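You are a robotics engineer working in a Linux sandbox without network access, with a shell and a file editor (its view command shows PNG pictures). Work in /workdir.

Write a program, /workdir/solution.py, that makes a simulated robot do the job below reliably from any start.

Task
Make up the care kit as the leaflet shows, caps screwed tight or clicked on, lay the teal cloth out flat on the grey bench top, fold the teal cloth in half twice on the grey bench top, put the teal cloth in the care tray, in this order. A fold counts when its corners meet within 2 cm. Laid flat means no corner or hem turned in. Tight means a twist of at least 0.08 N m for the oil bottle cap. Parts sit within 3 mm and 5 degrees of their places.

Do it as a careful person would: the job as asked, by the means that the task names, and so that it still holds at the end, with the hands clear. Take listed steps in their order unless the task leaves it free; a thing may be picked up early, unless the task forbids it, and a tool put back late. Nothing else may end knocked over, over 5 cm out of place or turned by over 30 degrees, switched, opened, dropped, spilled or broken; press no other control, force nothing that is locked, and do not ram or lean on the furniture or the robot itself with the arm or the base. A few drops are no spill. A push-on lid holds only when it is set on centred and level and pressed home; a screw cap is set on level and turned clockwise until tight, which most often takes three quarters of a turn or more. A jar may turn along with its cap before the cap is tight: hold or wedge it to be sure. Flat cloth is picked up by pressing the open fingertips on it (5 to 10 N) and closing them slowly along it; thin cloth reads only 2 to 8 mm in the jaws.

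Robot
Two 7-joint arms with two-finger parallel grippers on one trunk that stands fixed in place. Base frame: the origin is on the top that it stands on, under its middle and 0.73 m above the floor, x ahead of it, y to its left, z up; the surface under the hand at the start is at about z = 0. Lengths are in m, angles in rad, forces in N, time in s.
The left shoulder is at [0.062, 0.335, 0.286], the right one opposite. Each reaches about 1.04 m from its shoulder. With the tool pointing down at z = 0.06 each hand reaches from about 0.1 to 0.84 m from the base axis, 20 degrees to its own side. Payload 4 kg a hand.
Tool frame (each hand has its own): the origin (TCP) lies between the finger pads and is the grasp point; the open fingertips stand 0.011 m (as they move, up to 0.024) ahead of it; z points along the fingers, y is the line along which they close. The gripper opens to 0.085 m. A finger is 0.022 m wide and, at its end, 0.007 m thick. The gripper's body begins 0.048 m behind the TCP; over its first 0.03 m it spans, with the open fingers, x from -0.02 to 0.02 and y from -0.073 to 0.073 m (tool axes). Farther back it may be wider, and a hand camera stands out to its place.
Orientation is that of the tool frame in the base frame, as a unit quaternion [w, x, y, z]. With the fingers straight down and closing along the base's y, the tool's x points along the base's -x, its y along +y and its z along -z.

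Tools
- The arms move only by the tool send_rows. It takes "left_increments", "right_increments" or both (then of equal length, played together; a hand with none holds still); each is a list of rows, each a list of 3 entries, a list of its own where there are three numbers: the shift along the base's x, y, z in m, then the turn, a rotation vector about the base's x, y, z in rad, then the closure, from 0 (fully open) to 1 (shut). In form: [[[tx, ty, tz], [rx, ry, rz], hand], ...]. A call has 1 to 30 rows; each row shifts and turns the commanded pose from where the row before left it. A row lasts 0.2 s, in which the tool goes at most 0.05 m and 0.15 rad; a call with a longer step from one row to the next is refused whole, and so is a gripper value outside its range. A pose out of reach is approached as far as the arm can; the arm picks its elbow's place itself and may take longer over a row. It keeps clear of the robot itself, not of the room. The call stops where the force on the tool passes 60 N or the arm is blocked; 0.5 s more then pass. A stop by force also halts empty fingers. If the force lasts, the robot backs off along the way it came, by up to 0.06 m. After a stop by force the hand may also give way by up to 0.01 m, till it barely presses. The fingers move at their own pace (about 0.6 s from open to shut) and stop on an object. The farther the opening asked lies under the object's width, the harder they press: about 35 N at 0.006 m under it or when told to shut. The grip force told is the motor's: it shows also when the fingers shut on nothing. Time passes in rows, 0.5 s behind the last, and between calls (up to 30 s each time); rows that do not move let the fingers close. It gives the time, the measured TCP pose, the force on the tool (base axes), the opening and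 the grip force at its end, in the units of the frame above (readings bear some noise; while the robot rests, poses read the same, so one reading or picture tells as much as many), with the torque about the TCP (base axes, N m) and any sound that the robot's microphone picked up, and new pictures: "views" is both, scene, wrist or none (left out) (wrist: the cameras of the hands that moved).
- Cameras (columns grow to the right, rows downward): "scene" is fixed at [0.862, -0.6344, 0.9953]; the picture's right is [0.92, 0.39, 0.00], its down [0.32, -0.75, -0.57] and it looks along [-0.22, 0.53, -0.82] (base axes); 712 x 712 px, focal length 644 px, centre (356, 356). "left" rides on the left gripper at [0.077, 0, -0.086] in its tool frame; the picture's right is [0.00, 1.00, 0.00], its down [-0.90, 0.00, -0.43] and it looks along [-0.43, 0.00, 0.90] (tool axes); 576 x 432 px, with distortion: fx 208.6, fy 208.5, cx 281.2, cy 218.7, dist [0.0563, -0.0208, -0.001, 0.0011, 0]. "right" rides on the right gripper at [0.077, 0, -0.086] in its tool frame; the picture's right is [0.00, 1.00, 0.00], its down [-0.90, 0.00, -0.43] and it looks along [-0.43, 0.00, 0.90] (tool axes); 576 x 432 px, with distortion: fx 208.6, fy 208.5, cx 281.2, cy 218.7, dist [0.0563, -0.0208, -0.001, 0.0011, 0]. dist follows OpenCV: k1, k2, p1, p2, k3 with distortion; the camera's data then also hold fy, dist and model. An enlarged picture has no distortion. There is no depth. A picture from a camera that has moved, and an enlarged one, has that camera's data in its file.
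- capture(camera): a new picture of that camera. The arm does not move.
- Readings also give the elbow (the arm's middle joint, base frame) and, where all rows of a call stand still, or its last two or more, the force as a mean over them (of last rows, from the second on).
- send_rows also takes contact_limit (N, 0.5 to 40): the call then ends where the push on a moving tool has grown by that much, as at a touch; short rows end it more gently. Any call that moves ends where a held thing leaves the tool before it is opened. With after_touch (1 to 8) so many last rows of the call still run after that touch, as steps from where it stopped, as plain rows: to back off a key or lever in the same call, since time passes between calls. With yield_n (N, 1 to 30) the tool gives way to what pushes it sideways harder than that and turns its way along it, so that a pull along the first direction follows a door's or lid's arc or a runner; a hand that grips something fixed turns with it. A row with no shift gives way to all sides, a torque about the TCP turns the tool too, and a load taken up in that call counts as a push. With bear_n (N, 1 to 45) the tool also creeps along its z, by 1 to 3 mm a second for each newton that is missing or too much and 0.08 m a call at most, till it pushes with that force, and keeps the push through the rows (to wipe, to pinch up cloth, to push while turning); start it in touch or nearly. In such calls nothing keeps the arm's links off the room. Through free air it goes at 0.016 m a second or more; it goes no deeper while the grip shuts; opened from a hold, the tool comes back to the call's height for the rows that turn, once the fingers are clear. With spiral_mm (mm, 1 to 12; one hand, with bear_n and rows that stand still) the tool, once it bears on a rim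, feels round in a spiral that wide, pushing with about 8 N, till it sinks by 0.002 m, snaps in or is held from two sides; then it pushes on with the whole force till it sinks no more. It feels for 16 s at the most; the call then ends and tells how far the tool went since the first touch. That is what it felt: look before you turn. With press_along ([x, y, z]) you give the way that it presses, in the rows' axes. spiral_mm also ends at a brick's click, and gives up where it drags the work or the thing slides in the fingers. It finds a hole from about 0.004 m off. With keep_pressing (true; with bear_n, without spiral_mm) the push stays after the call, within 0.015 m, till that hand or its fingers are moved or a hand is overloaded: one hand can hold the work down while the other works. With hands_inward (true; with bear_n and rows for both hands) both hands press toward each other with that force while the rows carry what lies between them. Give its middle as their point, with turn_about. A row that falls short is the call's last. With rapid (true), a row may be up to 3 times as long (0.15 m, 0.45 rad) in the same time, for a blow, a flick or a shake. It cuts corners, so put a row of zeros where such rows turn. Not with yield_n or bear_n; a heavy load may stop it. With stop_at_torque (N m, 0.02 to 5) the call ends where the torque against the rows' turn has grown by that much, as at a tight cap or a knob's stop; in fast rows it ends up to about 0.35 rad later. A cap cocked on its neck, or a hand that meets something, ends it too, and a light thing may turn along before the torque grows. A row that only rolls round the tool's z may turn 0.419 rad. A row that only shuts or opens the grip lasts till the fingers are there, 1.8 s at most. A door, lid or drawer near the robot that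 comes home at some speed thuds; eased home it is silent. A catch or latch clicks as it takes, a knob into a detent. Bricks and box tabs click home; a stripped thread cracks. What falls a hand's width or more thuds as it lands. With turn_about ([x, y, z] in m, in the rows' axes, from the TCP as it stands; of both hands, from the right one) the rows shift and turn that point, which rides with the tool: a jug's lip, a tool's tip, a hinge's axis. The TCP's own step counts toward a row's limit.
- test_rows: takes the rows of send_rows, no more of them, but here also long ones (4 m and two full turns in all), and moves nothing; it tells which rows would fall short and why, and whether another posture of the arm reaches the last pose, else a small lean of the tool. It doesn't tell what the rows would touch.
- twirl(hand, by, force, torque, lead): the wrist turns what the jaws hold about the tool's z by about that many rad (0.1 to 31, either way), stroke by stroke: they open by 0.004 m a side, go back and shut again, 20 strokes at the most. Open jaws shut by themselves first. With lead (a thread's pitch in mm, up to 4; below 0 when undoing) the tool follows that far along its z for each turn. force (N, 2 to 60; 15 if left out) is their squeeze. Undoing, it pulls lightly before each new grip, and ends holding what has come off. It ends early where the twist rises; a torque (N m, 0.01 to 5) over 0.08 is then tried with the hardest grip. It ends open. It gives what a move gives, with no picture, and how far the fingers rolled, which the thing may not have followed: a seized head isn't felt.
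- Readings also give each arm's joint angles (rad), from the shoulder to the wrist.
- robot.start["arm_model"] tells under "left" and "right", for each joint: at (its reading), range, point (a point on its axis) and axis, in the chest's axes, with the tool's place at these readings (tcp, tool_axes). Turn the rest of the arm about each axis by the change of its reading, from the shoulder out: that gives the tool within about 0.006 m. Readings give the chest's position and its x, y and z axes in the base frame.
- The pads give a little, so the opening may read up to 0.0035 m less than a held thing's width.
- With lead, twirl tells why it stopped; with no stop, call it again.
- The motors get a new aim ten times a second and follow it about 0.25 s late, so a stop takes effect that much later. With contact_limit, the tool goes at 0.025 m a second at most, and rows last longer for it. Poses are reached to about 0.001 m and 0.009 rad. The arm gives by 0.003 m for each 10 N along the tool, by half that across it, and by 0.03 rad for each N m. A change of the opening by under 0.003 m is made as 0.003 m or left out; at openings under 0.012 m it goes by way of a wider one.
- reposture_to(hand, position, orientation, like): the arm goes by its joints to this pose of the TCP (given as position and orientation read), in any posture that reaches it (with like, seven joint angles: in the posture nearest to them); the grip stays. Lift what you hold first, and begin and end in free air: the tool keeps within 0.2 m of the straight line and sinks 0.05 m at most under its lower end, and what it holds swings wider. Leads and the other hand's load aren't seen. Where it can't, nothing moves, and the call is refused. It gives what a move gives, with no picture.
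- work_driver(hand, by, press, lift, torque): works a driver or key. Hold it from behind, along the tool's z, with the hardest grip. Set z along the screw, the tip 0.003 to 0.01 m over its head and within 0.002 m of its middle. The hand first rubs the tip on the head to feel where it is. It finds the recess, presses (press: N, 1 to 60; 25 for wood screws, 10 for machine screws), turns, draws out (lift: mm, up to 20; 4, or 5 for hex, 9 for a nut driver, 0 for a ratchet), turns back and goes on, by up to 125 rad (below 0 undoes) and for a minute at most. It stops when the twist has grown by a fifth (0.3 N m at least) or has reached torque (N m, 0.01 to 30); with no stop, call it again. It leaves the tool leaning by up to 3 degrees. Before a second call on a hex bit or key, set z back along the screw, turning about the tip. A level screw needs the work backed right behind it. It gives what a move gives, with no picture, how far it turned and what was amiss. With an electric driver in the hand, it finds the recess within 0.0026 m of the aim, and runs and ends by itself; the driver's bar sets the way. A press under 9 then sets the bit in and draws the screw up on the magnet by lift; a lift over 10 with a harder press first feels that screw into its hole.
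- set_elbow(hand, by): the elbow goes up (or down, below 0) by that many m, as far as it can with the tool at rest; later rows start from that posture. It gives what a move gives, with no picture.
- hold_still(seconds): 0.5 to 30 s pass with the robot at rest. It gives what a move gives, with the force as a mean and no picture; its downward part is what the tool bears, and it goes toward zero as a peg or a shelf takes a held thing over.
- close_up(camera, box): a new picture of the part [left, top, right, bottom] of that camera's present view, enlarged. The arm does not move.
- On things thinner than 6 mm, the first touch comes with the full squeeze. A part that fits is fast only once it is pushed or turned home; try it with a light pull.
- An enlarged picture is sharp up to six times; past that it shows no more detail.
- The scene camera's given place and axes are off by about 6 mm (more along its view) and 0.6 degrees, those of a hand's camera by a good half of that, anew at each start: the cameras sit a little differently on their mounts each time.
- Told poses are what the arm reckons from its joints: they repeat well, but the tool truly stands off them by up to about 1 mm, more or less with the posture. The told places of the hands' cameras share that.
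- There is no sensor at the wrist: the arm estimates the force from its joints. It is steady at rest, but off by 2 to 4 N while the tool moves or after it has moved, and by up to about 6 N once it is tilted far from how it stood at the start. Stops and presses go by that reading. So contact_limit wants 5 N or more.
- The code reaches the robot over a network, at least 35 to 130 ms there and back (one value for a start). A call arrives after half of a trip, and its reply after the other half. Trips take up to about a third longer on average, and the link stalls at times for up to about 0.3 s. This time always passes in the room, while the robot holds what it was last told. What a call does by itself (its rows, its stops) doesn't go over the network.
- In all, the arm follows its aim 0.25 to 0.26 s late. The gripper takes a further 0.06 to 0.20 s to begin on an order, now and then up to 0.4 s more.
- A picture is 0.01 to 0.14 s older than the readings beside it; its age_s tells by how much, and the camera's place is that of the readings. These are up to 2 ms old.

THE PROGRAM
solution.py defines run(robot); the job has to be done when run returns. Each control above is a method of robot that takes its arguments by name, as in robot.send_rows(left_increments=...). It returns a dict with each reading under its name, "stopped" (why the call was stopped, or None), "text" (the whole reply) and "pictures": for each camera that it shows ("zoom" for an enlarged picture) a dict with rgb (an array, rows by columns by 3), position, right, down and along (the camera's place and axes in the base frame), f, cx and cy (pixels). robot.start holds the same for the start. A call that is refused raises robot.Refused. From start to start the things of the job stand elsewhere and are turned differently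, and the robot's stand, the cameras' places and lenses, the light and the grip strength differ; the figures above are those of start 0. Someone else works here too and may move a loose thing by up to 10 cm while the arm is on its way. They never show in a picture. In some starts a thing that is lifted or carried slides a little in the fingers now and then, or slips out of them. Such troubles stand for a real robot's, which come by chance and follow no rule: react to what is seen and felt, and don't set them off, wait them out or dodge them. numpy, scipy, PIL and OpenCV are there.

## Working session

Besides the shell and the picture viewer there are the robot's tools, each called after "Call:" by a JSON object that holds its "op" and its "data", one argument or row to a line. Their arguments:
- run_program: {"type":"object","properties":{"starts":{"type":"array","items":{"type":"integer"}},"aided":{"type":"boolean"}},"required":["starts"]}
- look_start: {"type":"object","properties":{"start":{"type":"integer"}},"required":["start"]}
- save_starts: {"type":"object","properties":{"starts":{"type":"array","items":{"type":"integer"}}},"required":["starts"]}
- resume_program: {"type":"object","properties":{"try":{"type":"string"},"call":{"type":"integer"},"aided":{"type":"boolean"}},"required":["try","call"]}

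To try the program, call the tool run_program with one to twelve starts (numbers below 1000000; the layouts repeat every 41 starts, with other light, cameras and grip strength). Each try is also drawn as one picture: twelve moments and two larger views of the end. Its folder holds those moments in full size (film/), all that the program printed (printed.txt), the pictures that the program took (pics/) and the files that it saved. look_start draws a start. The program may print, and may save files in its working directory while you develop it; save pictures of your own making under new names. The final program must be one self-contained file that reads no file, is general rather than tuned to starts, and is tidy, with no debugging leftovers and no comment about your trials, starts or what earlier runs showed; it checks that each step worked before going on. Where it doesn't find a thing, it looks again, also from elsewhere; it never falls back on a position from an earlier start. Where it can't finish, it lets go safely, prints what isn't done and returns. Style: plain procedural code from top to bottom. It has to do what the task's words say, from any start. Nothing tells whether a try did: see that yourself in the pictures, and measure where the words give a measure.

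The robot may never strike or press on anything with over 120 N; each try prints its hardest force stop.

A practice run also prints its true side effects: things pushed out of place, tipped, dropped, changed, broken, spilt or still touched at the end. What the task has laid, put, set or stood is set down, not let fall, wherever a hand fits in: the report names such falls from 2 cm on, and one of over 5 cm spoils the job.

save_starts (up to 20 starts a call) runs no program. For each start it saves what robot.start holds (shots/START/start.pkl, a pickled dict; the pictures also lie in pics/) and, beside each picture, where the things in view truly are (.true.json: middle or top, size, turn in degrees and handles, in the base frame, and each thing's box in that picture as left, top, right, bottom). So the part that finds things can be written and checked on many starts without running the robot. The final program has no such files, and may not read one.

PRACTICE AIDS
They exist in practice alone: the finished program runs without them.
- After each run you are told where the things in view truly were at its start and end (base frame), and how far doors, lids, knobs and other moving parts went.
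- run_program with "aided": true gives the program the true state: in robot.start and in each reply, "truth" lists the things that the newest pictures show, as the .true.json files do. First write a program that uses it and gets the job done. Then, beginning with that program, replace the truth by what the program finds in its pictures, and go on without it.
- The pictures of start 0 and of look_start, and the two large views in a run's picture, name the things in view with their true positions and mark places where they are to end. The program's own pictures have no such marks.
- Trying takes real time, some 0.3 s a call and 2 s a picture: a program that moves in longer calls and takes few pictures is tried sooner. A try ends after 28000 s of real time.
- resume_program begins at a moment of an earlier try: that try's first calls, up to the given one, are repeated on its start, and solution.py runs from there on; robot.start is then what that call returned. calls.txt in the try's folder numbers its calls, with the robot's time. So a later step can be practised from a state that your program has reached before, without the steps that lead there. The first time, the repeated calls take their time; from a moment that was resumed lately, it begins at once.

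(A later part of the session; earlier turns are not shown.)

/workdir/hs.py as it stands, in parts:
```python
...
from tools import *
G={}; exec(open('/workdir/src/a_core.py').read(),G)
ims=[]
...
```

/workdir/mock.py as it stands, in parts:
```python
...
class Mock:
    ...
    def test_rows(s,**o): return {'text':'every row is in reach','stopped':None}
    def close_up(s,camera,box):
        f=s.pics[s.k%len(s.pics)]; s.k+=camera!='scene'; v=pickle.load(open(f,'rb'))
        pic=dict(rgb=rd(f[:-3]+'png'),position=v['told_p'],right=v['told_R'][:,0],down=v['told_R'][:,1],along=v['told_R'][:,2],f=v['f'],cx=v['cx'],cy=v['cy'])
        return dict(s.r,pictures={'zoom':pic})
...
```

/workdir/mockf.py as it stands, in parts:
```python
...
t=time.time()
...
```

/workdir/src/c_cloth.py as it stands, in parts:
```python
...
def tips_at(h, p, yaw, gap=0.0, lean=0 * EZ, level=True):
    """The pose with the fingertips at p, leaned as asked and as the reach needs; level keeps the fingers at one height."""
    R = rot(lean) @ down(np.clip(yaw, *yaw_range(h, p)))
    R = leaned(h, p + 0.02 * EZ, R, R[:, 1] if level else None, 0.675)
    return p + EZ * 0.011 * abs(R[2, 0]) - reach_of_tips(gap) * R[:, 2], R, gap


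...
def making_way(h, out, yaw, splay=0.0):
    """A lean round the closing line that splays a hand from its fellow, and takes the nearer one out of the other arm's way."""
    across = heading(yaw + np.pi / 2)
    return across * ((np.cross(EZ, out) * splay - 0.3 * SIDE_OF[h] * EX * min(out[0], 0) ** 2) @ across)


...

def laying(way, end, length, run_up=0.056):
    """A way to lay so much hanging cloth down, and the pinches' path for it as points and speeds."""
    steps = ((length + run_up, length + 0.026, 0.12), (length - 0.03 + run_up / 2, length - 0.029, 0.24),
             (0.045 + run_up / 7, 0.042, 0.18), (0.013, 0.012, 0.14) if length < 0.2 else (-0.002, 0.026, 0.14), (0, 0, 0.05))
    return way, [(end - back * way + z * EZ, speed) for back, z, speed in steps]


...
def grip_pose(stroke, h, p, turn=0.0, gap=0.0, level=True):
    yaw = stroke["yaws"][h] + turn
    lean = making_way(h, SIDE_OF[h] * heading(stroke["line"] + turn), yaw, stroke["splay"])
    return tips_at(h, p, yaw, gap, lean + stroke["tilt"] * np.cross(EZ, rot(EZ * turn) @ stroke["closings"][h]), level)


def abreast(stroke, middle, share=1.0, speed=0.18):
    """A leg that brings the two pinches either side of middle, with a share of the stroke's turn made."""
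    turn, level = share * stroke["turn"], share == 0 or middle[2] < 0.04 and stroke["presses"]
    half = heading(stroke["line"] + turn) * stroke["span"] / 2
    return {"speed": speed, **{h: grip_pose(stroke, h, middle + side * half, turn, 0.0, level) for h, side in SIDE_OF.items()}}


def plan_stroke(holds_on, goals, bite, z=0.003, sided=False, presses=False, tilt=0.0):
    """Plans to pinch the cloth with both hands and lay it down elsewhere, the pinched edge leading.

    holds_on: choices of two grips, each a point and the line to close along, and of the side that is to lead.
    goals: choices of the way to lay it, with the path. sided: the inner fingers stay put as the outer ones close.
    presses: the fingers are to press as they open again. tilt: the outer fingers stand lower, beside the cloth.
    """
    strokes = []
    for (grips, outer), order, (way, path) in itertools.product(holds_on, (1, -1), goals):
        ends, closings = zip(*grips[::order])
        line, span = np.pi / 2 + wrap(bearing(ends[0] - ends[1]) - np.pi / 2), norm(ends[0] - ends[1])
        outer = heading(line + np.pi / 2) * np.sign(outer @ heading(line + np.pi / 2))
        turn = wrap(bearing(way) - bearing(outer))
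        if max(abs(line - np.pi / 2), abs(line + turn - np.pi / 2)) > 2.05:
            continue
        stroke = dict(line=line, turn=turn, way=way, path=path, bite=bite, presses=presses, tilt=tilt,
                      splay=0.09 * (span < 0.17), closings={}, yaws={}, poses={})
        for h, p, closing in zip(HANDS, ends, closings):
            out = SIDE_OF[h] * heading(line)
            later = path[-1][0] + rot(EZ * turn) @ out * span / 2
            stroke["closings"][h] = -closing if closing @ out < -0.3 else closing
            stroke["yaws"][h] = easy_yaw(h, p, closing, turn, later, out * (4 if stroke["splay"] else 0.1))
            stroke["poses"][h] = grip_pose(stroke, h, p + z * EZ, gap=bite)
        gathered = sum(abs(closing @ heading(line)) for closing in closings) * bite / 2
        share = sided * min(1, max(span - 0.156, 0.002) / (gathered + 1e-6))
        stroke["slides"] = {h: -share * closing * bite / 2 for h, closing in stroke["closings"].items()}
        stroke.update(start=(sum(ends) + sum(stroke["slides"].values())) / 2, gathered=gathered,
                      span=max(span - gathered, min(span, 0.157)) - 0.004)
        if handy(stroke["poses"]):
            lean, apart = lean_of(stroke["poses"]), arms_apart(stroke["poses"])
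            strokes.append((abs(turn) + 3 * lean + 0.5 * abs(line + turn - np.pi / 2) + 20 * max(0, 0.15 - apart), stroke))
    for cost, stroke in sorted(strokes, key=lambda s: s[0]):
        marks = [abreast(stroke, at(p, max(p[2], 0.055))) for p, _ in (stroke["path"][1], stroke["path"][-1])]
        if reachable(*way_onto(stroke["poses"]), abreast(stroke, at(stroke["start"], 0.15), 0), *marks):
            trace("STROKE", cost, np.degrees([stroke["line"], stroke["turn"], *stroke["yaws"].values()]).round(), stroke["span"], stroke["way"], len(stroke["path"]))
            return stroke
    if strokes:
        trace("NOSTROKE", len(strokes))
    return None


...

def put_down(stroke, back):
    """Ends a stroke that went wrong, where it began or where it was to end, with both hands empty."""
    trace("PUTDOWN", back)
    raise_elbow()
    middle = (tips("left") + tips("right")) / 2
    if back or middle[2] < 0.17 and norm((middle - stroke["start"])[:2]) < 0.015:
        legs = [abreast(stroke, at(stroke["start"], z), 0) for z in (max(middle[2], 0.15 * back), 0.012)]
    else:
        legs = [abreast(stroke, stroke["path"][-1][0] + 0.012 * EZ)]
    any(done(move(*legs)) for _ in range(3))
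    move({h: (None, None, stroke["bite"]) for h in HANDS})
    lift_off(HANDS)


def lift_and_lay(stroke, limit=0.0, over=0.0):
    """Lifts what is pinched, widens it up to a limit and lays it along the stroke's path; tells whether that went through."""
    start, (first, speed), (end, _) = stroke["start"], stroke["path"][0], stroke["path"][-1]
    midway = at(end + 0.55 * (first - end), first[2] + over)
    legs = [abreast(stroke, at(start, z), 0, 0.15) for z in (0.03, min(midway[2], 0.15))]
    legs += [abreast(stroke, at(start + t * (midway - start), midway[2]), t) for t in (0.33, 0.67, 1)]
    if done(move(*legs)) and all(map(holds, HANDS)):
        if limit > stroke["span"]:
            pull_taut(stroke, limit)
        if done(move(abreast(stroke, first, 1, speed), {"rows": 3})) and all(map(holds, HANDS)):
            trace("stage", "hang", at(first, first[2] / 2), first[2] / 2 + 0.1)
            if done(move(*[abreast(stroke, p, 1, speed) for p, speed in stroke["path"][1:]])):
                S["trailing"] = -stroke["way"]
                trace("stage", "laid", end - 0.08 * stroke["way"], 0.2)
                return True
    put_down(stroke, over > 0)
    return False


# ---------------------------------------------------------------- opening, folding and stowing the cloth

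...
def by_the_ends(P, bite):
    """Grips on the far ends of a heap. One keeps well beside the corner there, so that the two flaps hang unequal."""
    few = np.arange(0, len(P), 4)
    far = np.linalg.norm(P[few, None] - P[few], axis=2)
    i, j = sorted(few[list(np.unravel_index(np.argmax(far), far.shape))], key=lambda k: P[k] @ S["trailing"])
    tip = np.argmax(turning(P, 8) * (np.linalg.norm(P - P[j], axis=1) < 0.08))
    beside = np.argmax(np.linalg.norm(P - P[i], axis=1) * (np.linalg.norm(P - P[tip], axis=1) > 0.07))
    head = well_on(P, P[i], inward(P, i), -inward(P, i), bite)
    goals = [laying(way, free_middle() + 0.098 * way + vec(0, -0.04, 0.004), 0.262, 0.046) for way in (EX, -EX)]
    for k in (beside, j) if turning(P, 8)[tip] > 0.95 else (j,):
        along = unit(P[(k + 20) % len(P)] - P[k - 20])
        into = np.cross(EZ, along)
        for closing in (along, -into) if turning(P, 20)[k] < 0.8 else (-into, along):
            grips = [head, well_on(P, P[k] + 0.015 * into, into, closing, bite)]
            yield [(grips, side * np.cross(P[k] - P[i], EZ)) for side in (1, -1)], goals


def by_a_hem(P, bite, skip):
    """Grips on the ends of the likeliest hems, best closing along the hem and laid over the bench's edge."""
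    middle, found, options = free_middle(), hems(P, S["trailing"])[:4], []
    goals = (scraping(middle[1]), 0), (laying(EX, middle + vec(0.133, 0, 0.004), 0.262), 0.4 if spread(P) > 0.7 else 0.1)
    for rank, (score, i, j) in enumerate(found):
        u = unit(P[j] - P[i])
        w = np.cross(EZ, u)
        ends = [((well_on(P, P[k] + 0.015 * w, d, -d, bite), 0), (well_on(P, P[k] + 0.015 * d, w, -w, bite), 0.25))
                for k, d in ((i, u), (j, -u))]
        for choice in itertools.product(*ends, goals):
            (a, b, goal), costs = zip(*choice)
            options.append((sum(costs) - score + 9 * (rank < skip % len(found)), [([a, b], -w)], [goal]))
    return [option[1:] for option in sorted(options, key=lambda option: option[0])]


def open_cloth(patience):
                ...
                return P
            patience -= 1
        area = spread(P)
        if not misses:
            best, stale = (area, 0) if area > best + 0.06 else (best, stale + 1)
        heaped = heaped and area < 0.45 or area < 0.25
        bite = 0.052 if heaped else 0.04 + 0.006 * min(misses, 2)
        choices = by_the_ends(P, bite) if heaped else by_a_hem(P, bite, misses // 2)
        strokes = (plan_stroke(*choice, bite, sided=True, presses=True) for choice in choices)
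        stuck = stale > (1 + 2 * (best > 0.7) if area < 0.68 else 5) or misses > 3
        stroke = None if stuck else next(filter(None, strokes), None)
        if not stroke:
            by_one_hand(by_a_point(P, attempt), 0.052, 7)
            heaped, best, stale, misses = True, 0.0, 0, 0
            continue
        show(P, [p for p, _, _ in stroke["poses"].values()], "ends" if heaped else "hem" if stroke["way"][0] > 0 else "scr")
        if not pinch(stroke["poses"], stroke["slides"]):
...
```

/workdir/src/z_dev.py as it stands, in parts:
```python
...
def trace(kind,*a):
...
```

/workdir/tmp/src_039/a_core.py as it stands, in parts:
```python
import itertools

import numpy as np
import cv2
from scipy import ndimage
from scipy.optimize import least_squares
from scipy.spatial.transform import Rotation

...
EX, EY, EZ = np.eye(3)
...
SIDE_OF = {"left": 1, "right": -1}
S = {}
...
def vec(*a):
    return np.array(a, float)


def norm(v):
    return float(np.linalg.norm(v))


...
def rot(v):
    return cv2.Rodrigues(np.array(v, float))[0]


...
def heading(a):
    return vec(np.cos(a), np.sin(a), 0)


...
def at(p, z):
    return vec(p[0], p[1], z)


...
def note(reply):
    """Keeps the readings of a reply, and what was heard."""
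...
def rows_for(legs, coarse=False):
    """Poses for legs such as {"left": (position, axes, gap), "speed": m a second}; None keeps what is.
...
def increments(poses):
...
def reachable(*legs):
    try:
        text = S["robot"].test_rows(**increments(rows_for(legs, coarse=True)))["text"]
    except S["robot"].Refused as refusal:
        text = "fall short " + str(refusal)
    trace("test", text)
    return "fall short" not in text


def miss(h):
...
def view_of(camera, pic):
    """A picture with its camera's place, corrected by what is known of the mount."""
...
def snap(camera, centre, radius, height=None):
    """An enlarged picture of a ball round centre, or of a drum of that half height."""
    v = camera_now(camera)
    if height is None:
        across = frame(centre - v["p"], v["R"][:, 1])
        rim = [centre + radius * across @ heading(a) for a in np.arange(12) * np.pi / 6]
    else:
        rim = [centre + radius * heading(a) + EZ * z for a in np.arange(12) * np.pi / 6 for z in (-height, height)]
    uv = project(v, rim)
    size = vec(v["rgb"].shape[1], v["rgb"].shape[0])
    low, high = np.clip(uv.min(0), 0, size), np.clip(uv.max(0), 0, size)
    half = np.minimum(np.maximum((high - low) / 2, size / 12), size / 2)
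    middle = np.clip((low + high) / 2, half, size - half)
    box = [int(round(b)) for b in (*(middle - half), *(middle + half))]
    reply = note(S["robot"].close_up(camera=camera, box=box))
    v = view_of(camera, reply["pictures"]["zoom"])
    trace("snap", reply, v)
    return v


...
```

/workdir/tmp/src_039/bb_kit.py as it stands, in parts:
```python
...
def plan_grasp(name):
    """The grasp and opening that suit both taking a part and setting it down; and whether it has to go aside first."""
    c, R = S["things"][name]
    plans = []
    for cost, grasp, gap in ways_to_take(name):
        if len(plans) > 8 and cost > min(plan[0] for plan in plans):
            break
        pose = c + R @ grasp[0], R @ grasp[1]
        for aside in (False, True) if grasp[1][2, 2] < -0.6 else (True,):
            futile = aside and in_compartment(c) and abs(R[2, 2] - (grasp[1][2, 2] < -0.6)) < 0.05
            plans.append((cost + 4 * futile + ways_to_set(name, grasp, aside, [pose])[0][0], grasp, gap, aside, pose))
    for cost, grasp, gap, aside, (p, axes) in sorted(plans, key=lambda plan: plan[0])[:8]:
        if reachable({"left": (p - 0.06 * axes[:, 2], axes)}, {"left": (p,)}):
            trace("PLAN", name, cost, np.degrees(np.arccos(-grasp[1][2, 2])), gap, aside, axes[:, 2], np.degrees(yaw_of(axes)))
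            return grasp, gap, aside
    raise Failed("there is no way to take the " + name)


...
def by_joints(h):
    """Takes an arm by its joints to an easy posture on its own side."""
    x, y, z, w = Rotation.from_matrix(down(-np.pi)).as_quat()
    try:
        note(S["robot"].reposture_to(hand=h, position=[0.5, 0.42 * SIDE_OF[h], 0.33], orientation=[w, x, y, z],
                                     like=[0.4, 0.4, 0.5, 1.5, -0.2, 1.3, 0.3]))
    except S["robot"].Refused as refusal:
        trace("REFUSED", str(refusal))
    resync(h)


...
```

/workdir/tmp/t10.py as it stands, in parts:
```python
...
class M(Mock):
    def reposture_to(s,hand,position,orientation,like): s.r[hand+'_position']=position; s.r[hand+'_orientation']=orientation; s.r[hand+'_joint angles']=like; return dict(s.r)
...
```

```bash
cd /workdir && cat src/b_sight.py; sed -n 283,305p src/b_things.py; sed -n 1,140p src/bb_kit.py
```

```text
# ---------------------------------------------------------------- fitting shapes to pictures

def rings(*levels, square=0.0):
    """The corners of a convex piece, from (height, radius) pairs in mm; square pushes each quarter outward."""
    a = (np.arange(48) + 0.5) * np.pi / 24
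    x, y = np.cos(a), np.sin(a)
    return np.vstack([np.column_stack([r * x + square * np.sign(x), r * y + square * np.sign(y), z + 0 * a])
                      for z, r in levels]) / 1000


def along_loop(points, way, step):
    """Points at even steps round a closed loop, measured along its image "way"; gives their segments too."""
    run = np.r_[0, np.cumsum(np.linalg.norm(np.roll(way, -1, 0) - way, axis=1))]
    place = np.interp(np.arange(step / 2, run[-1], step), run, np.arange(len(run)))
    k = place.astype(int) % len(points)
    return points[k] + (place % 1)[:, None] * (np.roll(points, -1, 0) - points)[k], k


def hull_in(v, points):
    """The outline of a convex piece in a picture: its corners' numbers, their pixels and the outward normals."""
    uv = project(v, points)
    order = cv2.convexHull(uv.astype(np.float32), returnPoints=False)[:, 0]
    sides = np.roll(uv[order], -1, 0) - uv[order]
    return order, uv[order], sides[:, ::-1] * (1, -1) / (np.linalg.norm(sides, axis=1)[:, None] + 1e-9)


def covered(pixels, hull, margin):
    _, uv, normals = hull
    return (pixels @ normals.T - (uv * normals).sum(1)).max(1) < margin


def silhouette(pieces, c, R, v):
    """Points of a thing's outline in its own frame, with the outward normals in the picture."""
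    hulls = [hull_in(v, c + piece @ R.T) for piece in pieces]
    step = max(2.0, 0.0015 * v["f"] / norm(c - v["p"]))
    points, normals = [], []
    for piece, hull in zip(pieces, hulls):
        P, k = along_loop(piece[hull[0]], hull[1], step)
        keep = np.ones(len(P), bool)
        for other in hulls:
            if other is not hull and np.ptp(piece[:, 2]) > 0:
                keep &= ~covered(project(v, c + P @ R.T), other, 0.2)
        points.append(P[keep])
        normals.append(hull[2][k][keep])
    return np.vstack(points), np.vstack(normals)


def sample(image, uv):
    return cv2.remap(image, uv.astype(np.float32), None, cv2.INTER_LINEAR, borderMode=cv2.BORDER_REPLICATE)


def in_picture(v, uv, margin=3):
    return ((uv > margin) & (uv < vec(*v["rgb"].shape[1::-1]) - margin - 1)).all(-1)


def smooth(v):
    if "smooth" not in v:
        v["smooth"] = cv2.GaussianBlur(v["rgb"].astype(np.float32), (0, 0), 0.7)
    return v["smooth"]


def nearest_edges(image, uv, normals, reach):
    """Looks across each pixel for a strong edge nearby; gives the way to it and how clear it is, from 0 to 1."""
    step = max(0.5, reach / 16)
    offsets = np.arange(-int(reach / step) - 3, int(reach / step) + 4) * step
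    line = sample(image, uv[:, None] + offsets[:, None] * normals[:, None])
    if line.ndim == 2:
        change = np.maximum(line[:, :-4] - line[:, 4:], 0)
    else:
        jump = line[:, :-4] - line[:, 4:]
        change = np.linalg.norm(jump - 0.5 * jump.mean(2, keepdims=True), axis=2)
    before, here, after = change[:, :-2], change[:, 1:-1], change[:, 2:]
    merit = np.sqrt(here) * ((here >= before) & (here >= after)) * (1 - 0.6 * (offsets[3:-3] / reach) ** 2)
    k = (np.arange(len(uv)), merit.argmax(1))
    shift = 0.5 * (before - after)[k] / np.minimum((before - 2 * here + after)[k], -1e-6)
    return offsets[3:-3][k[1]] + step * np.clip(shift, -1, 1), np.clip((here[k] - 3) / 12, 0, 1) * (merit[k] > 0)


def fit(edges, c, R, views, reaches, loose, image=smooth, mount=None):
    """Moves a thing from the pose c, R till its edges lie on those of the pictures.

    reaches: how far to look in each round. loose: how far the pose may stray, along and about its own axes.
    With mount, the camera's place on the hand is fitted too. Gives the pose, the share of the edges seen, the mount.
    """
    spans = np.r_[loose, [] if mount is None else [0.004] * 3 + [0.007] * 3]
    x = np.r_[np.zeros(6), [] if mount is None else mount] / spans

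    def state(x):
        x = x * spans
        return c + R @ x[:3], R @ rot(x[3:6]), views if mount is None else [mounted(v, x[6:]) for v in views]

    def gaps(x):
        c1, R1, posed = state(x)
        return np.concatenate([((project(posed[k], c1 + P @ R1.T) - goal) * normals).sum(1)
                               for k, P, normals, goal, _, _ in matches])

    for reach in reaches:
        c1, R1, posed = state(x)
        matches = []
        for k, v in enumerate(posed):
            P, normals = edges(c1, R1, v)
            uv = project(v, c1 + P @ R1.T)
            keep = in_picture(v, uv) & ((c1 + P @ R1.T - v["p"]) @ v["R"][:, 2] > 0.03)
            if keep.sum() > 5:
                pixels = max(2.0, reach * v["f"] / ((c1 - v["p"]) @ v["R"][:, 2]))
                way, clear = nearest_edges(image(views[k]), uv[keep], normals[keep], pixels)
                matches.append((k, P[keep], normals[keep], uv[keep] + way[:, None] * normals[keep], clear, pixels / 4 + 0 * way))
        if not matches:
            return c, R, 0.0, mount
        clear, scale = (np.concatenate([m[i] for m in matches]) for i in (4, 5))
        r = gaps(x)
        J = np.column_stack([(gaps(x + 1e-3 * e) - r) / 1e-3 for e in np.eye(len(x))])
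        change = 0 * x
        for _ in range(5):
            w = 0.2 * clear / scale ** 2 / (1 + ((r + J @ change) / scale) ** 2)
            change = -np.linalg.solve(J.T * w @ J + np.eye(len(x)), J.T @ (w * r) + x)
        x = x + change
    seen = float(np.mean(clear * (abs(gaps(x)) < 1.5 * scale)))
    return state(x)[:2] + (seen, None if mount is None else (x * spans)[6:])
            for slide in (0, -0.012, 0.012, -0.024, 0.024) if name in (OIL, SOAP) else (0,):
                found = fit_part(name, c + slide * R[:, 2], R, views, (0.006, 0.004, 0.003, 0.002, 0.001))
                best = max(best, found, key=lambda t: t[2])
        if best[2] > 0.95:
            break
    return best


def find_part(name, views):
    """Looks for a part where it was last, and else all over the pictures."""
    best = (None, None, 0.0)
    if name in S["things"]:
        c, R = S["things"].pop(name)
        best = fit_part(name, c, R, views, (0.004, 0.003, 0.002, 0.001), above=(RIM + 0.002) * (name in S["placed"]))
    if best[2] < 0.95:
        best = max(best, search_for(name, views), key=lambda t: t[2])
    if best[2] > 0.6:
        c, R = best[:2]
        if name not in S["placed"]:
            c, R = right_way_round(name, *fit_part(name, c, R, views, (0.002, 0.001, 0.001))[:2], views)
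            c, R = settled(name, c, R, views)
        S["things"][name] = c, R
    trace("found", name, best[2])


# ---------------------------------------------------------------- keeping clear

LOW = {OIL: 0.056, SOAP: 0.046, TIN: 0.0205, OIL_CAP: 0.003, SOAP_CAP: 0.004, LID: 0.0025}
BITE_OF = {OIL: 0.012, SOAP: 0.012, TIN: 0.007, OIL_CAP: 0.007, SOAP_CAP: 0.007, LID: 0.006}
BEARS_AT = {OIL: 0.006, SOAP: 0.006, TIN: 0.006, OIL_CAP: 0.0085, SOAP_CAP: 0.005, LID: 0.005}


def hand_points(gap):
    """Points on the fingers, the gripper's body, its camera and the wrist, in the tool's frame."""
    tip, half = reach_of_tips(gap), gap / 2
    fingers = [(x, s * (half + y), tip - back)
               for back, wide, thick in ((0, 0.011, 0.007), (0.012, 0.011, 0.012), (0.024, 0.011, 0.014), (0.036, 0.014, 0.024),
                                         (0.048, 0.02, 0.034))
               for x in (-wide, 0, wide) for y in (0, thick) for s in (-1, 1)]
    body = [(x, y, z) for x in (-0.02, 0.02) for y in np.linspace(-0.073, 0.073, 9) for z in (-0.048, -0.075)]
    camera = block((55, 80, 102), (-17, 17), (-73, -110)), block((50, 78), (-48, -16, 16, 48), (-130, -170))
    wrist = rings((-80, 43), (-130, 47), (-190, 48), (-250, 48), (-320, 60))[::4]
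    return np.vstack([fingers, body, *camera, wrist])


def off_box(points, c, R, low, high):
    q = (points - c) @ R
    out = np.maximum(vec(*low) - q, q - vec(*high))
    return np.linalg.norm(np.maximum(out, 0), axis=-1) + np.minimum(out.max(-1), 0)


def room(points, but=()):
    """The least distance from these points to anything that stands on the bench or beside it."""
    level = np.eye(3)
    boxes = [(0 * EZ, level, (0, 0.4, 0), (0.367, 0.77, 0.062)), (0 * EZ, level, (0, 0.42, 0), (0.345, 0.75, 0.13)),
             (vec(0.358, 0, 0), rot(-0.63 * EY), (-0.1, -0.11, 0), (0, 0.38, 0.34)),
             (0 * EZ, level, (0.69, 0.65, 0.28), (0.9, 0.9, 0.34))]
    if "board" in S and "board" not in but:
        boxes.append((*S["board"], (-0.125, -0.065, 0), (0.125, 0.065, 0.008)))
    if "tray" not in but:
        boxes += [(*S["tray"], low / 1000, high / 1000) for low, high in (
            (vec(-99, 59, 0), vec(99, 135, 24.4)), (vec(-99, -135, 0), vec(99, 59, 6)), (vec(-99, -135, 0), vec(-93, 59, 30)),
            (vec(93, -135, 0), vec(99, 59, 30)), (vec(-99, -135, 0), vec(99, -129, 30)))]
    gaps = [off_box(points, *box).min() for box in boxes] + [points[..., 2].min() + 0.004 * ("bench" in but)]
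    for name, (c, R) in S["things"].items():
        if name not in but:
            q, r = (points - c) @ R, RADIUS[name]
            if name != OIL:
                q = np.stack([np.hypot(q[..., 0], q[..., 1]), 0 * q[..., 0], q[..., 2]], -1)
            gaps.append(off_box(q, 0 * EZ, level, (-r, -r, 0), (r, r, HEIGHT[name])).min())
    return min(gaps)


def strain(h, p, R):
    """0 for a pose that is easy to reach, 1 at the edge of the reach."""
    span = arm_span(h, p, R)
    return max(0, (span - 0.66) / 0.055, (0.36 - span) / 0.07) ** 2


def travel(p, R, gap=None):
    """Takes the left hand to a pose by the lowest way that passes clear, going round things while it carries a part."""
    start, R0, load = S["left"]["aim"], S["left"]["aim_R"], S["held"]
    points, stops = hand_points(max(S["left"]["gap"], gap or 0)), []
    if load:
        points = np.vstack([points, S["grip"][0] + np.vstack(PIECES[load])[::3] @ S["grip"][1].T])
        stops = [c + far * heading(a) for c, far in ((p, 0.08), ((start + p) / 2, 0.09)) for a in np.arange(8) * np.pi / 4]
        stops = [q for q in stops if 0.41 < q[0] < 0.68 and (in_compartment(q) or S["tray"][0][1] < q[1] < 0.66)]
    turning, ways = 0.3 * roll_along("left", [(p, R)])[1][0], []
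    for z, stop, turn_at in itertools.product(np.arange(min(start[2], p[2]), 0.33, 0.012), [p] + stops, (1, 3)):
        high = max(z, p[2])
        corners = np.array([start, at(start, max(z, start[2])), at(stop, high if stop is p else z), at(stop, high), at(p, high), p])
        lengths = np.linalg.norm(np.diff(corners, axis=0), axis=1)
        lengths[turn_at] = max(lengths[turn_at], turning)
        ways.append((lengths @ (corners[1:, 2] + corners[:-1, 2]), corners[1:], [R0] * turn_at + [R] * (5 - turn_at)))
    for _, corners, axes in sorted(ways, key=lambda way: way[0]):
        legs = [{"left": (q, leaned("left", q, A) if q[2] > p[2] else A, gap), "speed": 0.18} for q, A in zip(corners, axes)]
        swept = rows_for(legs[:1] + [dict(leg, speed=0.08) for leg in legs[1:4]])["left"][len(rows_for(legs[:1])["left"]) - 1:]
        if room(np.array([q + points @ A.T for q, A, _ in swept]), [load]) > 0.011:
            break
    trace("WAY", corners[:4])
    return done(move(*[part for leg in legs for part in (leg, {})][:-1]))


# ---------------------------------------------------------------- looking for the parts

def look_round(h, centre, stations, radius):
    """Pictures of a spot from places round it, taken in the order that suits the wrist."""
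    if abs(wrap(yaw_of(S[h]["R"]) - stations[-1][3])) < abs(wrap(yaw_of(S[h]["R"]) - stations[0][3])):
        stations = stations[::-1]
    views = []
    if S[h]["p"][2] < 0.2:
        go(h, at(S[h]["p"], 0.22), down(yaw_of(S[h]["R"])) if S[h]["p"][2] > 0.12 else None)
    for x, y, z, yaw in stations:
        p = hand_for_eye(h, centre + vec(x, y, z), down(yaw))
        go(h, p, leaned(h, p, down(yaw)), None if S["held"] else OPEN)
        views.append(snap(h, centre, radius, 0.0))
    return views


def look_over_goods(shift):
    stations = ((-0.1, 0, 0.4, 0), (-0.02, 0.15, 0.4, -np.pi / 2), (0.07, 0, 0.4, -np.pi), (-0.02, -0.16, 0.4, -1.5 * np.pi))
    return look_round("left", GOODS + shift * EY, stations, 0.28)


def calibrate_left():
    """Finds the tray, and from its edges as seen from far and near the camera's true place on the hand."""
    for shift in (0, -0.16, 0.08):
        views = look_over_goods(shift)
        set_white(views)
        if find_tray(views, np.zeros(6)):
            near = [(*(0.04 * heading(yaw))[:2], 0.22, yaw) for yaw in (-0.25 * np.pi, -0.75 * np.pi, -1.25 * np.pi)]
            views += look_round("left", S["tray"][0], near, 0.18)
            if keep_tray(*fit_tray(*S["tray"], views, S["left"]["mount"])):
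                return
    raise Failed("the tray was not found")


def off_seat(name):
    """How far a part is beside its place, how far above it, and how far it leans."""
    c, R = S["things"][name]
    off = middle_of(name, c, R) - middle_of(name, *seat_of(name))
    return norm(off[:2]), off[2], np.arccos(min(R[2, 2], 1))


def is_home(name):
    beside, above, lean = off_seat(name)
    return beside < 0.003 and abs(above) < 0.002 and lean < 0.08 + 0.06 * (name in CLOSES)


def survey():
    """Finds the tray, the board and the parts anew, and looks again from elsewhere while something is missing."""
    missing = ["tray"]
    for shift in (0, 0.08, -0.16, -0.4):
        views = look_over_goods(shift)
        if "tray" in missing:
            if not find_tray(views):
                continue
            board = rectangle(views, "board", 0.008)
            if board:
                S["board"] = board[0], rot(EZ * board[1])
            missing = [name for name in (LID, OIL_CAP, SOAP_CAP, OIL, TIN, SOAP) if name != S["held"]]
        for name in missing:
            capped = any(CLOSES.get(cap) == name and off_seat(cap)[0] < 0.015 for cap in S["things"])
```

```bash
cd /workdir && python3 - <<'EOF'
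def edit(path,*pairs):
    s=open(path).read()
    for a,b in pairs:
        assert s.count(a)==1,(path,s.count(a),a)
        s=s.replace(a,b)
    open(path,'w').write(s)
edit('src/a_core.py',("import itertools\n","import itertools\nfrom contextlib import suppress\n"),
 ("from scipy.optimize import least_squares\n",""),
 ('''    try:
        text = S["robot"].test_rows(**increments(rows_for(legs, coarse=True)))["text"]
    except S["robot"].Refused as refusal:
        text = "fall short " + str(refusal)
    trace("test", text)
    return "fall short" not in text
''','''    with suppress(S["robot"].Refused):
        return "fall short" not in S["robot"].test_rows(**increments(rows_for(legs, coarse=True)))["text"]
    return False
'''),
 ('''    reply = note(S["robot"].close_up(camera=camera, box=box))
    v = view_of(camera, reply["pictures"]["zoom"])
    trace("snap", reply, v)
    return v
''','''    reply = note(S["robot"].close_up(camera=camera, box=box))
    v = view_of(camera, reply["pictures"]["zoom"])
    trace("snap", reply, v)
    return v
'''))
edit('src/bb_kit.py',('''    try:
        note(S["robot"].reposture_to(''','''    with suppress(S["robot"].Refused):
        note(S["robot"].reposture_to('''),('''    except S["robot"].Refused as refusal:
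        trace("REFUSED", str(refusal))
''',''))
edit('src/c_cloth.py',
 ('''def laying(way, end, length, run_up=0.056):
    """A way to lay so much hanging cloth down, and the pinches' path for it as points and speeds."""
    steps = ((length + run_up, length + 0.026, 0.12), (length - 0.03 + run_up / 2, length - 0.029, 0.24),
             (0.045 + run_up / 7, 0.042, 0.18), (0.013, 0.012, 0.14) if length < 0.2 else (-0.002, 0.026, 0.14), (0, 0, 0.05))
''','''def laying(way, end, run_up):
    """A way to lay the hanging cloth down, and the pinches' path for it as points and speeds."""
    steps = ((0.262 + run_up, 0.288, 0.12), (0.232 + run_up / 2, 0.233, 0.24), (0.045 + run_up / 7, 0.042, 0.18),
             (-0.002, 0.026, 0.14), (0, 0, 0.05))
'''),
 ("vec(0, -0.04, 0.004), 0.262, 0.046)","vec(0, -0.04, 0.004), 0.046)"),
 ("vec(0.133, 0, 0.004), 0.262)","vec(0.133, 0, 0.004), 0.056)"),
 ('''    lean = making_way(h, SIDE_OF[h] * heading(stroke["line"] + turn), yaw, stroke["splay"])
    return tips_at(h, p, yaw, gap, lean + stroke["tilt"] * np.cross(EZ, rot(EZ * turn) @ stroke["closings"][h]), level)
''','''    return tips_at(h, p, yaw, gap, making_way(h, SIDE_OF[h] * heading(stroke["line"] + turn), yaw, stroke["splay"]), level)
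'''),
 (''' or middle[2] < 0.04 and stroke["presses"]''',''' or middle[2] < 0.04'''),
 ("def plan_stroke(holds_on, goals, bite, z=0.003, sided=False, presses=False, tilt=0.0):","def plan_stroke(holds_on, goals, bite):"),
 ('''    goals: choices of the way to lay it, with the path. sided: the inner fingers stay put as the outer ones close.
    presses: the fingers are to press as they open again. tilt: the outer fingers stand lower, beside the cloth.
''','''    goals: choices of the way to lay it, with the path. The hands slide so that the inner fingers stay put as they shut.
'''),
 ('''bite=bite, presses=presses, tilt=tilt,
                      splay=0.09 * (span < 0.17), closings={}, yaws={}, poses={})''','''bite=bite, splay=0.09 * (span < 0.17), closings={}, yaws={}, poses={})'''),
 ("p + z * EZ, gap=bite)","p + 0.003 * EZ, gap=bite)"),
 ("share = sided * min(","share = min("),
 ('''    for cost, stroke in sorted(strokes, key=lambda s: s[0]):''','''    for _, stroke in sorted(strokes, key=lambda s: s[0]):'''),
 ('trace("STROKE", cost,','trace("STROKE", _,'),
 ('''    if strokes:
        trace("NOSTROKE", len(strokes))
''',''),
 ('def put_down(stroke, back):','def put_down(stroke):'),
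 ('trace("PUTDOWN", back)','trace("PUTDOWN")'),
 ('''    if back or middle[2] < 0.17 and norm((middle - stroke["start"])[:2]) < 0.015:
        legs = [abreast(stroke, at(stroke["start"], z), 0) for z in (max(middle[2], 0.15 * back), 0.012)]''',
  '''    if middle[2] < 0.17 and norm((middle - stroke["start"])[:2]) < 0.015:
        legs = [abreast(stroke, at(stroke["start"], z), 0) for z in (middle[2], 0.012)]'''),
 ("def lift_and_lay(stroke, limit=0.0, over=0.0):","def lift_and_lay(stroke, limit):"),
 ("first[2] + over)","first[2])"),
 ("put_down(stroke, over > 0)","put_down(stroke)"),
 ("plan_stroke(*choice, bite, sided=True, presses=True)","plan_stroke(*choice, bite)"),
 ("# ---------------------------------------------------------------- opening, folding and stowing the cloth","# ---------------------------------------------------------------- opening the cloth"),
)
edit('src/bb_kit.py',("    for cost, grasp, gap, aside, (p, axes) in sorted(plans","    for _, grasp, gap, aside, (p, axes) in sorted(plans"),('trace("PLAN", name, cost,','trace("PLAN", name, _,'))
EOF
cat > strip.py <<'EOF'
import glob,re,ast,sys
text=''.join(open(f).read() for f in sorted(glob.glob('/workdir/src/*.py')) if 'z_dev' not in f)
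lines=[l for l in text.split('\n') if not re.match(r'\s*(trace\(|show\(|S\["dbgP?"\] =)',l)]
text='\n'.join(lines)
text=text.replace('''    reply = note(S["robot"].close_up(camera=camera, box=box))
    v = view_of(camera, reply["pictures"]["zoom"])
    return v
''','''    return view_of(camera, note(S["robot"].close_up(camera=camera, box=box))["pictures"]["zoom"])
''')
tree=ast.parse(text)
names=[n.id for n in ast.walk(tree) if isinstance(n,ast.Name) and isinstance(n.ctx,ast.Load)]
import builtins
top=set()
for n in tree.body:
    if isinstance(n,(ast.FunctionDef,ast.ClassDef)):
        if n.name in top: print('twice',n.name)
        top.add(n.name)
    elif isinstance(n,ast.Assign): top|={t.id for t in ast.walk(n) if isinstance(t,ast.Name) and isinstance(t.ctx,ast.Store)}
    elif isinstance(n,(ast.Import,ast.ImportFrom)): top|={a.asname or a.name for a in n.names}
print('unused top',[t for t in top if t not in names and t!='run'])
for f in tree.body:
    if isinstance(f,ast.FunctionDef):
        st={n.id for n in ast.walk(f) if isinstance(n,ast.Name) and isinstance(n.ctx,ast.Store)}|{n.arg for n in ast.walk(f) if isinstance(n,ast.arg)}|{n.name for n in ast.walk(f) if isinstance(n,(ast.FunctionDef,ast.ExceptHandler)) and n is not f and n.name}
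        ld={n.id for n in ast.walk(f) if isinstance(n,ast.Name) and isinstance(n.ctx,ast.Load)}
        if st-ld-{'_'}: print('unused in',f.name,st-ld-{'_'})
        if ld-st-top-set(dir(builtins)): print('UNDEFINED in',f.name,ld-st-top-set(dir(builtins)))
        if st&top: print('shadows in',f.name,st&top)
print('long',[(i+1,len(l)) for i,l in enumerate(text.split('\n')) if len(l)>135])
open(sys.argv[1] if len(sys.argv)>1 else '/workdir/final.py','w').write(text); print(len(lines),'lines')
EOF
python3 strip.py; ./build.sh; cat mockf.py | head -70
```

```text
unused top ['ray']
unused in hand_for_eye {'h'}
shadows in along_loop {'run'}
shadows in silhouette {'pieces'}
shadows in tray_lines {'name'}
shadows in unhidden {'name'}
shadows in edges_of {'name', 'pieces'}
shadows in middle_of {'name'}
shadows in tinted {'name'}
shadows in rectangle {'name'}
shadows in keep_tray {'name'}
shadows in seat_of {'name'}
shadows in likely_places {'name'}
shadows in colour_fit {'name'}
shadows in fit_part {'name'}
shadows in settled {'name'}
shadows in colours_on {'name'}
shadows in right_way_round {'name'}
shadows in search_for {'name', 'slide'}
shadows in find_part {'name'}
shadows in room {'name'}
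shadows in travel {'turning'}
shadows in off_seat {'name'}
shadows in is_home {'name'}
shadows in survey {'name'}
shadows in follow {'name'}
shadows in grasp_on {'name'}
shadows in ways_to_set {'name'}
shadows in ways_to_take {'name'}
shadows in plan_grasp {'name'}
shadows in holding {'name'}
shadows in let_go {'name'}
shadows in take {'name'}
shadows in check_grip {'name'}
shadows in best_way {'name'}
shadows in set_aside {'name'}
shadows in set_in {'name'}
shadows in press_home {'name'}
shadows in put_in_place {'name'}
shadows in make_kit {'name'}
shadows in hems {'run'}
shadows in unpinch {'slide'}
shadows in pinch {'slide'}
shadows in run {'name'}
long [(574, 136), (652, 136), (686, 138), (916, 138), (944, 141), (1011, 137), (1765, 141), (1891, 138), (1957, 136), (1962, 136), (1993, 140)]
2048 lines
2200 solution.py
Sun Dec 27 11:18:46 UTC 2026
import sys,os,glob,numpy as np,time
from mock import *
Mock.set_elbow=lambda s,**o: dict(s.r)
src=open('/workdir/solution.py').read()
os.makedirs('tmp/mock',exist_ok=True); os.system('rm -f tmp/mock/*'); os.chdir('tmp/mock')
G={}; exec(compile(src,'solution.py','exec'),G)
S=G['S']; vec=G['vec']
pics=[f for f in sorted(glob.glob('/workdir/runs/026_start7/v*.pkl')) if pickle.load(open(f,'rb'))['camera']!='scene'][7:]
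robot=Mock(9,pics); G['dev_begin'](robot)
S['tray']=(vec(float(sys.argv[2]),float(sys.argv[3]),0),G['rot'](vec(0,0,float(sys.argv[1]))))
S['things']={n:G['seat_of'](n) for n in G['NAMES']}
S['left']['white']=np.array([120,120,120.]); S['trailing']=G['EY']
v=G['snap']('left',vec(.5,0,0),.3,0.0); G['set_white']([v]); robot.k=0
S['sid']=7; S['dbg']=v
for a in sys.argv[4:]: k,x=a.split('='); G['T'][k]=float(x)
t=time.time()
def rect(c,a,b,yaw):
    K=[c+G['rot'](vec(0,0,yaw))@vec(x*a/2,y*b/2,0) for x,y in((1,1),(-1,1),(-1,-1),(1,-1))]
    return np.vstack([np.linspace(p,q,int(np.linalg.norm(q-p)*1000),endpoint=False) for p,q in zip(K,K[1:]+K[:1])])
m=G['free_middle'](); EX,EY,EZ=np.eye(3); y=G['left_limit'](); print('left limit',y,'middle',m,time.time()-t)
G['TRUTH'].setdefault('teal cloth',dict(own_corners=[[.77,0,-.01]]*4,lies_open=1,top_z=0))
seq=[rect(vec(.61,y-.147,0),.293,.293,.01),rect(vec(.54,y-.147,0),.148,.293,.02),rect(vec(.546,y-.074,0),.293,.148,.02),rect(vec(.611,y-.074,0),.293,.148,.02),rect(vec(.54,y-.074,0),.148,.148,.02),rect(vec(.54,y-.074,0),.148,.148,.02),rect(vec(.686,y-.074,0),.148,.148,.02),*[rect(S['tray'][0]-.036*S['tray'][1][:,1],.148,.148,float(sys.argv[1]))]*2]
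look=G['look_at_cloth']
def fake(*a):
    look(); return seq.pop(0)
G['look_at_cloth']=fake
G['open_cloth']=lambda n: rect(m,.293,.293,0.05); G['find_tray']=lambda v: True; S['force_at']=None; lf=G['lies_folded']; G['lies_folded']=lambda *a: lf(*a) or True; G['near_corners']=lambda n:n
G['put_cloth_away'](); print(time.time()-t)
os.system('grep -E "^(SLIDE|CLAMP|FOLD |STOW|WAYSIN|PAT|FOLDED|OVER|GAPS)" log.txt | cut -c1-300')
for P,l in ((rect(S['tray'][0]-.036*S['tray'][1][:,1],.148,.148,float(sys.argv[1])),EX-EY),(rect(vec(.54,y-.147,0),.148,.293,.02),-EX-EY),(rect(vec(.54,y-.074,0),.148,.148,.02),-EX-EY),(rect(vec(.686,y-.074,0),.148,.148,.02),EX-EY)):
    seq.append(P); S['loose']=l; open('log.txt','w'); G['peel'](); os.system('grep -E "^(PEEL|GAPS|  mv)" log.txt | cut -c1-170 | head -12')
```

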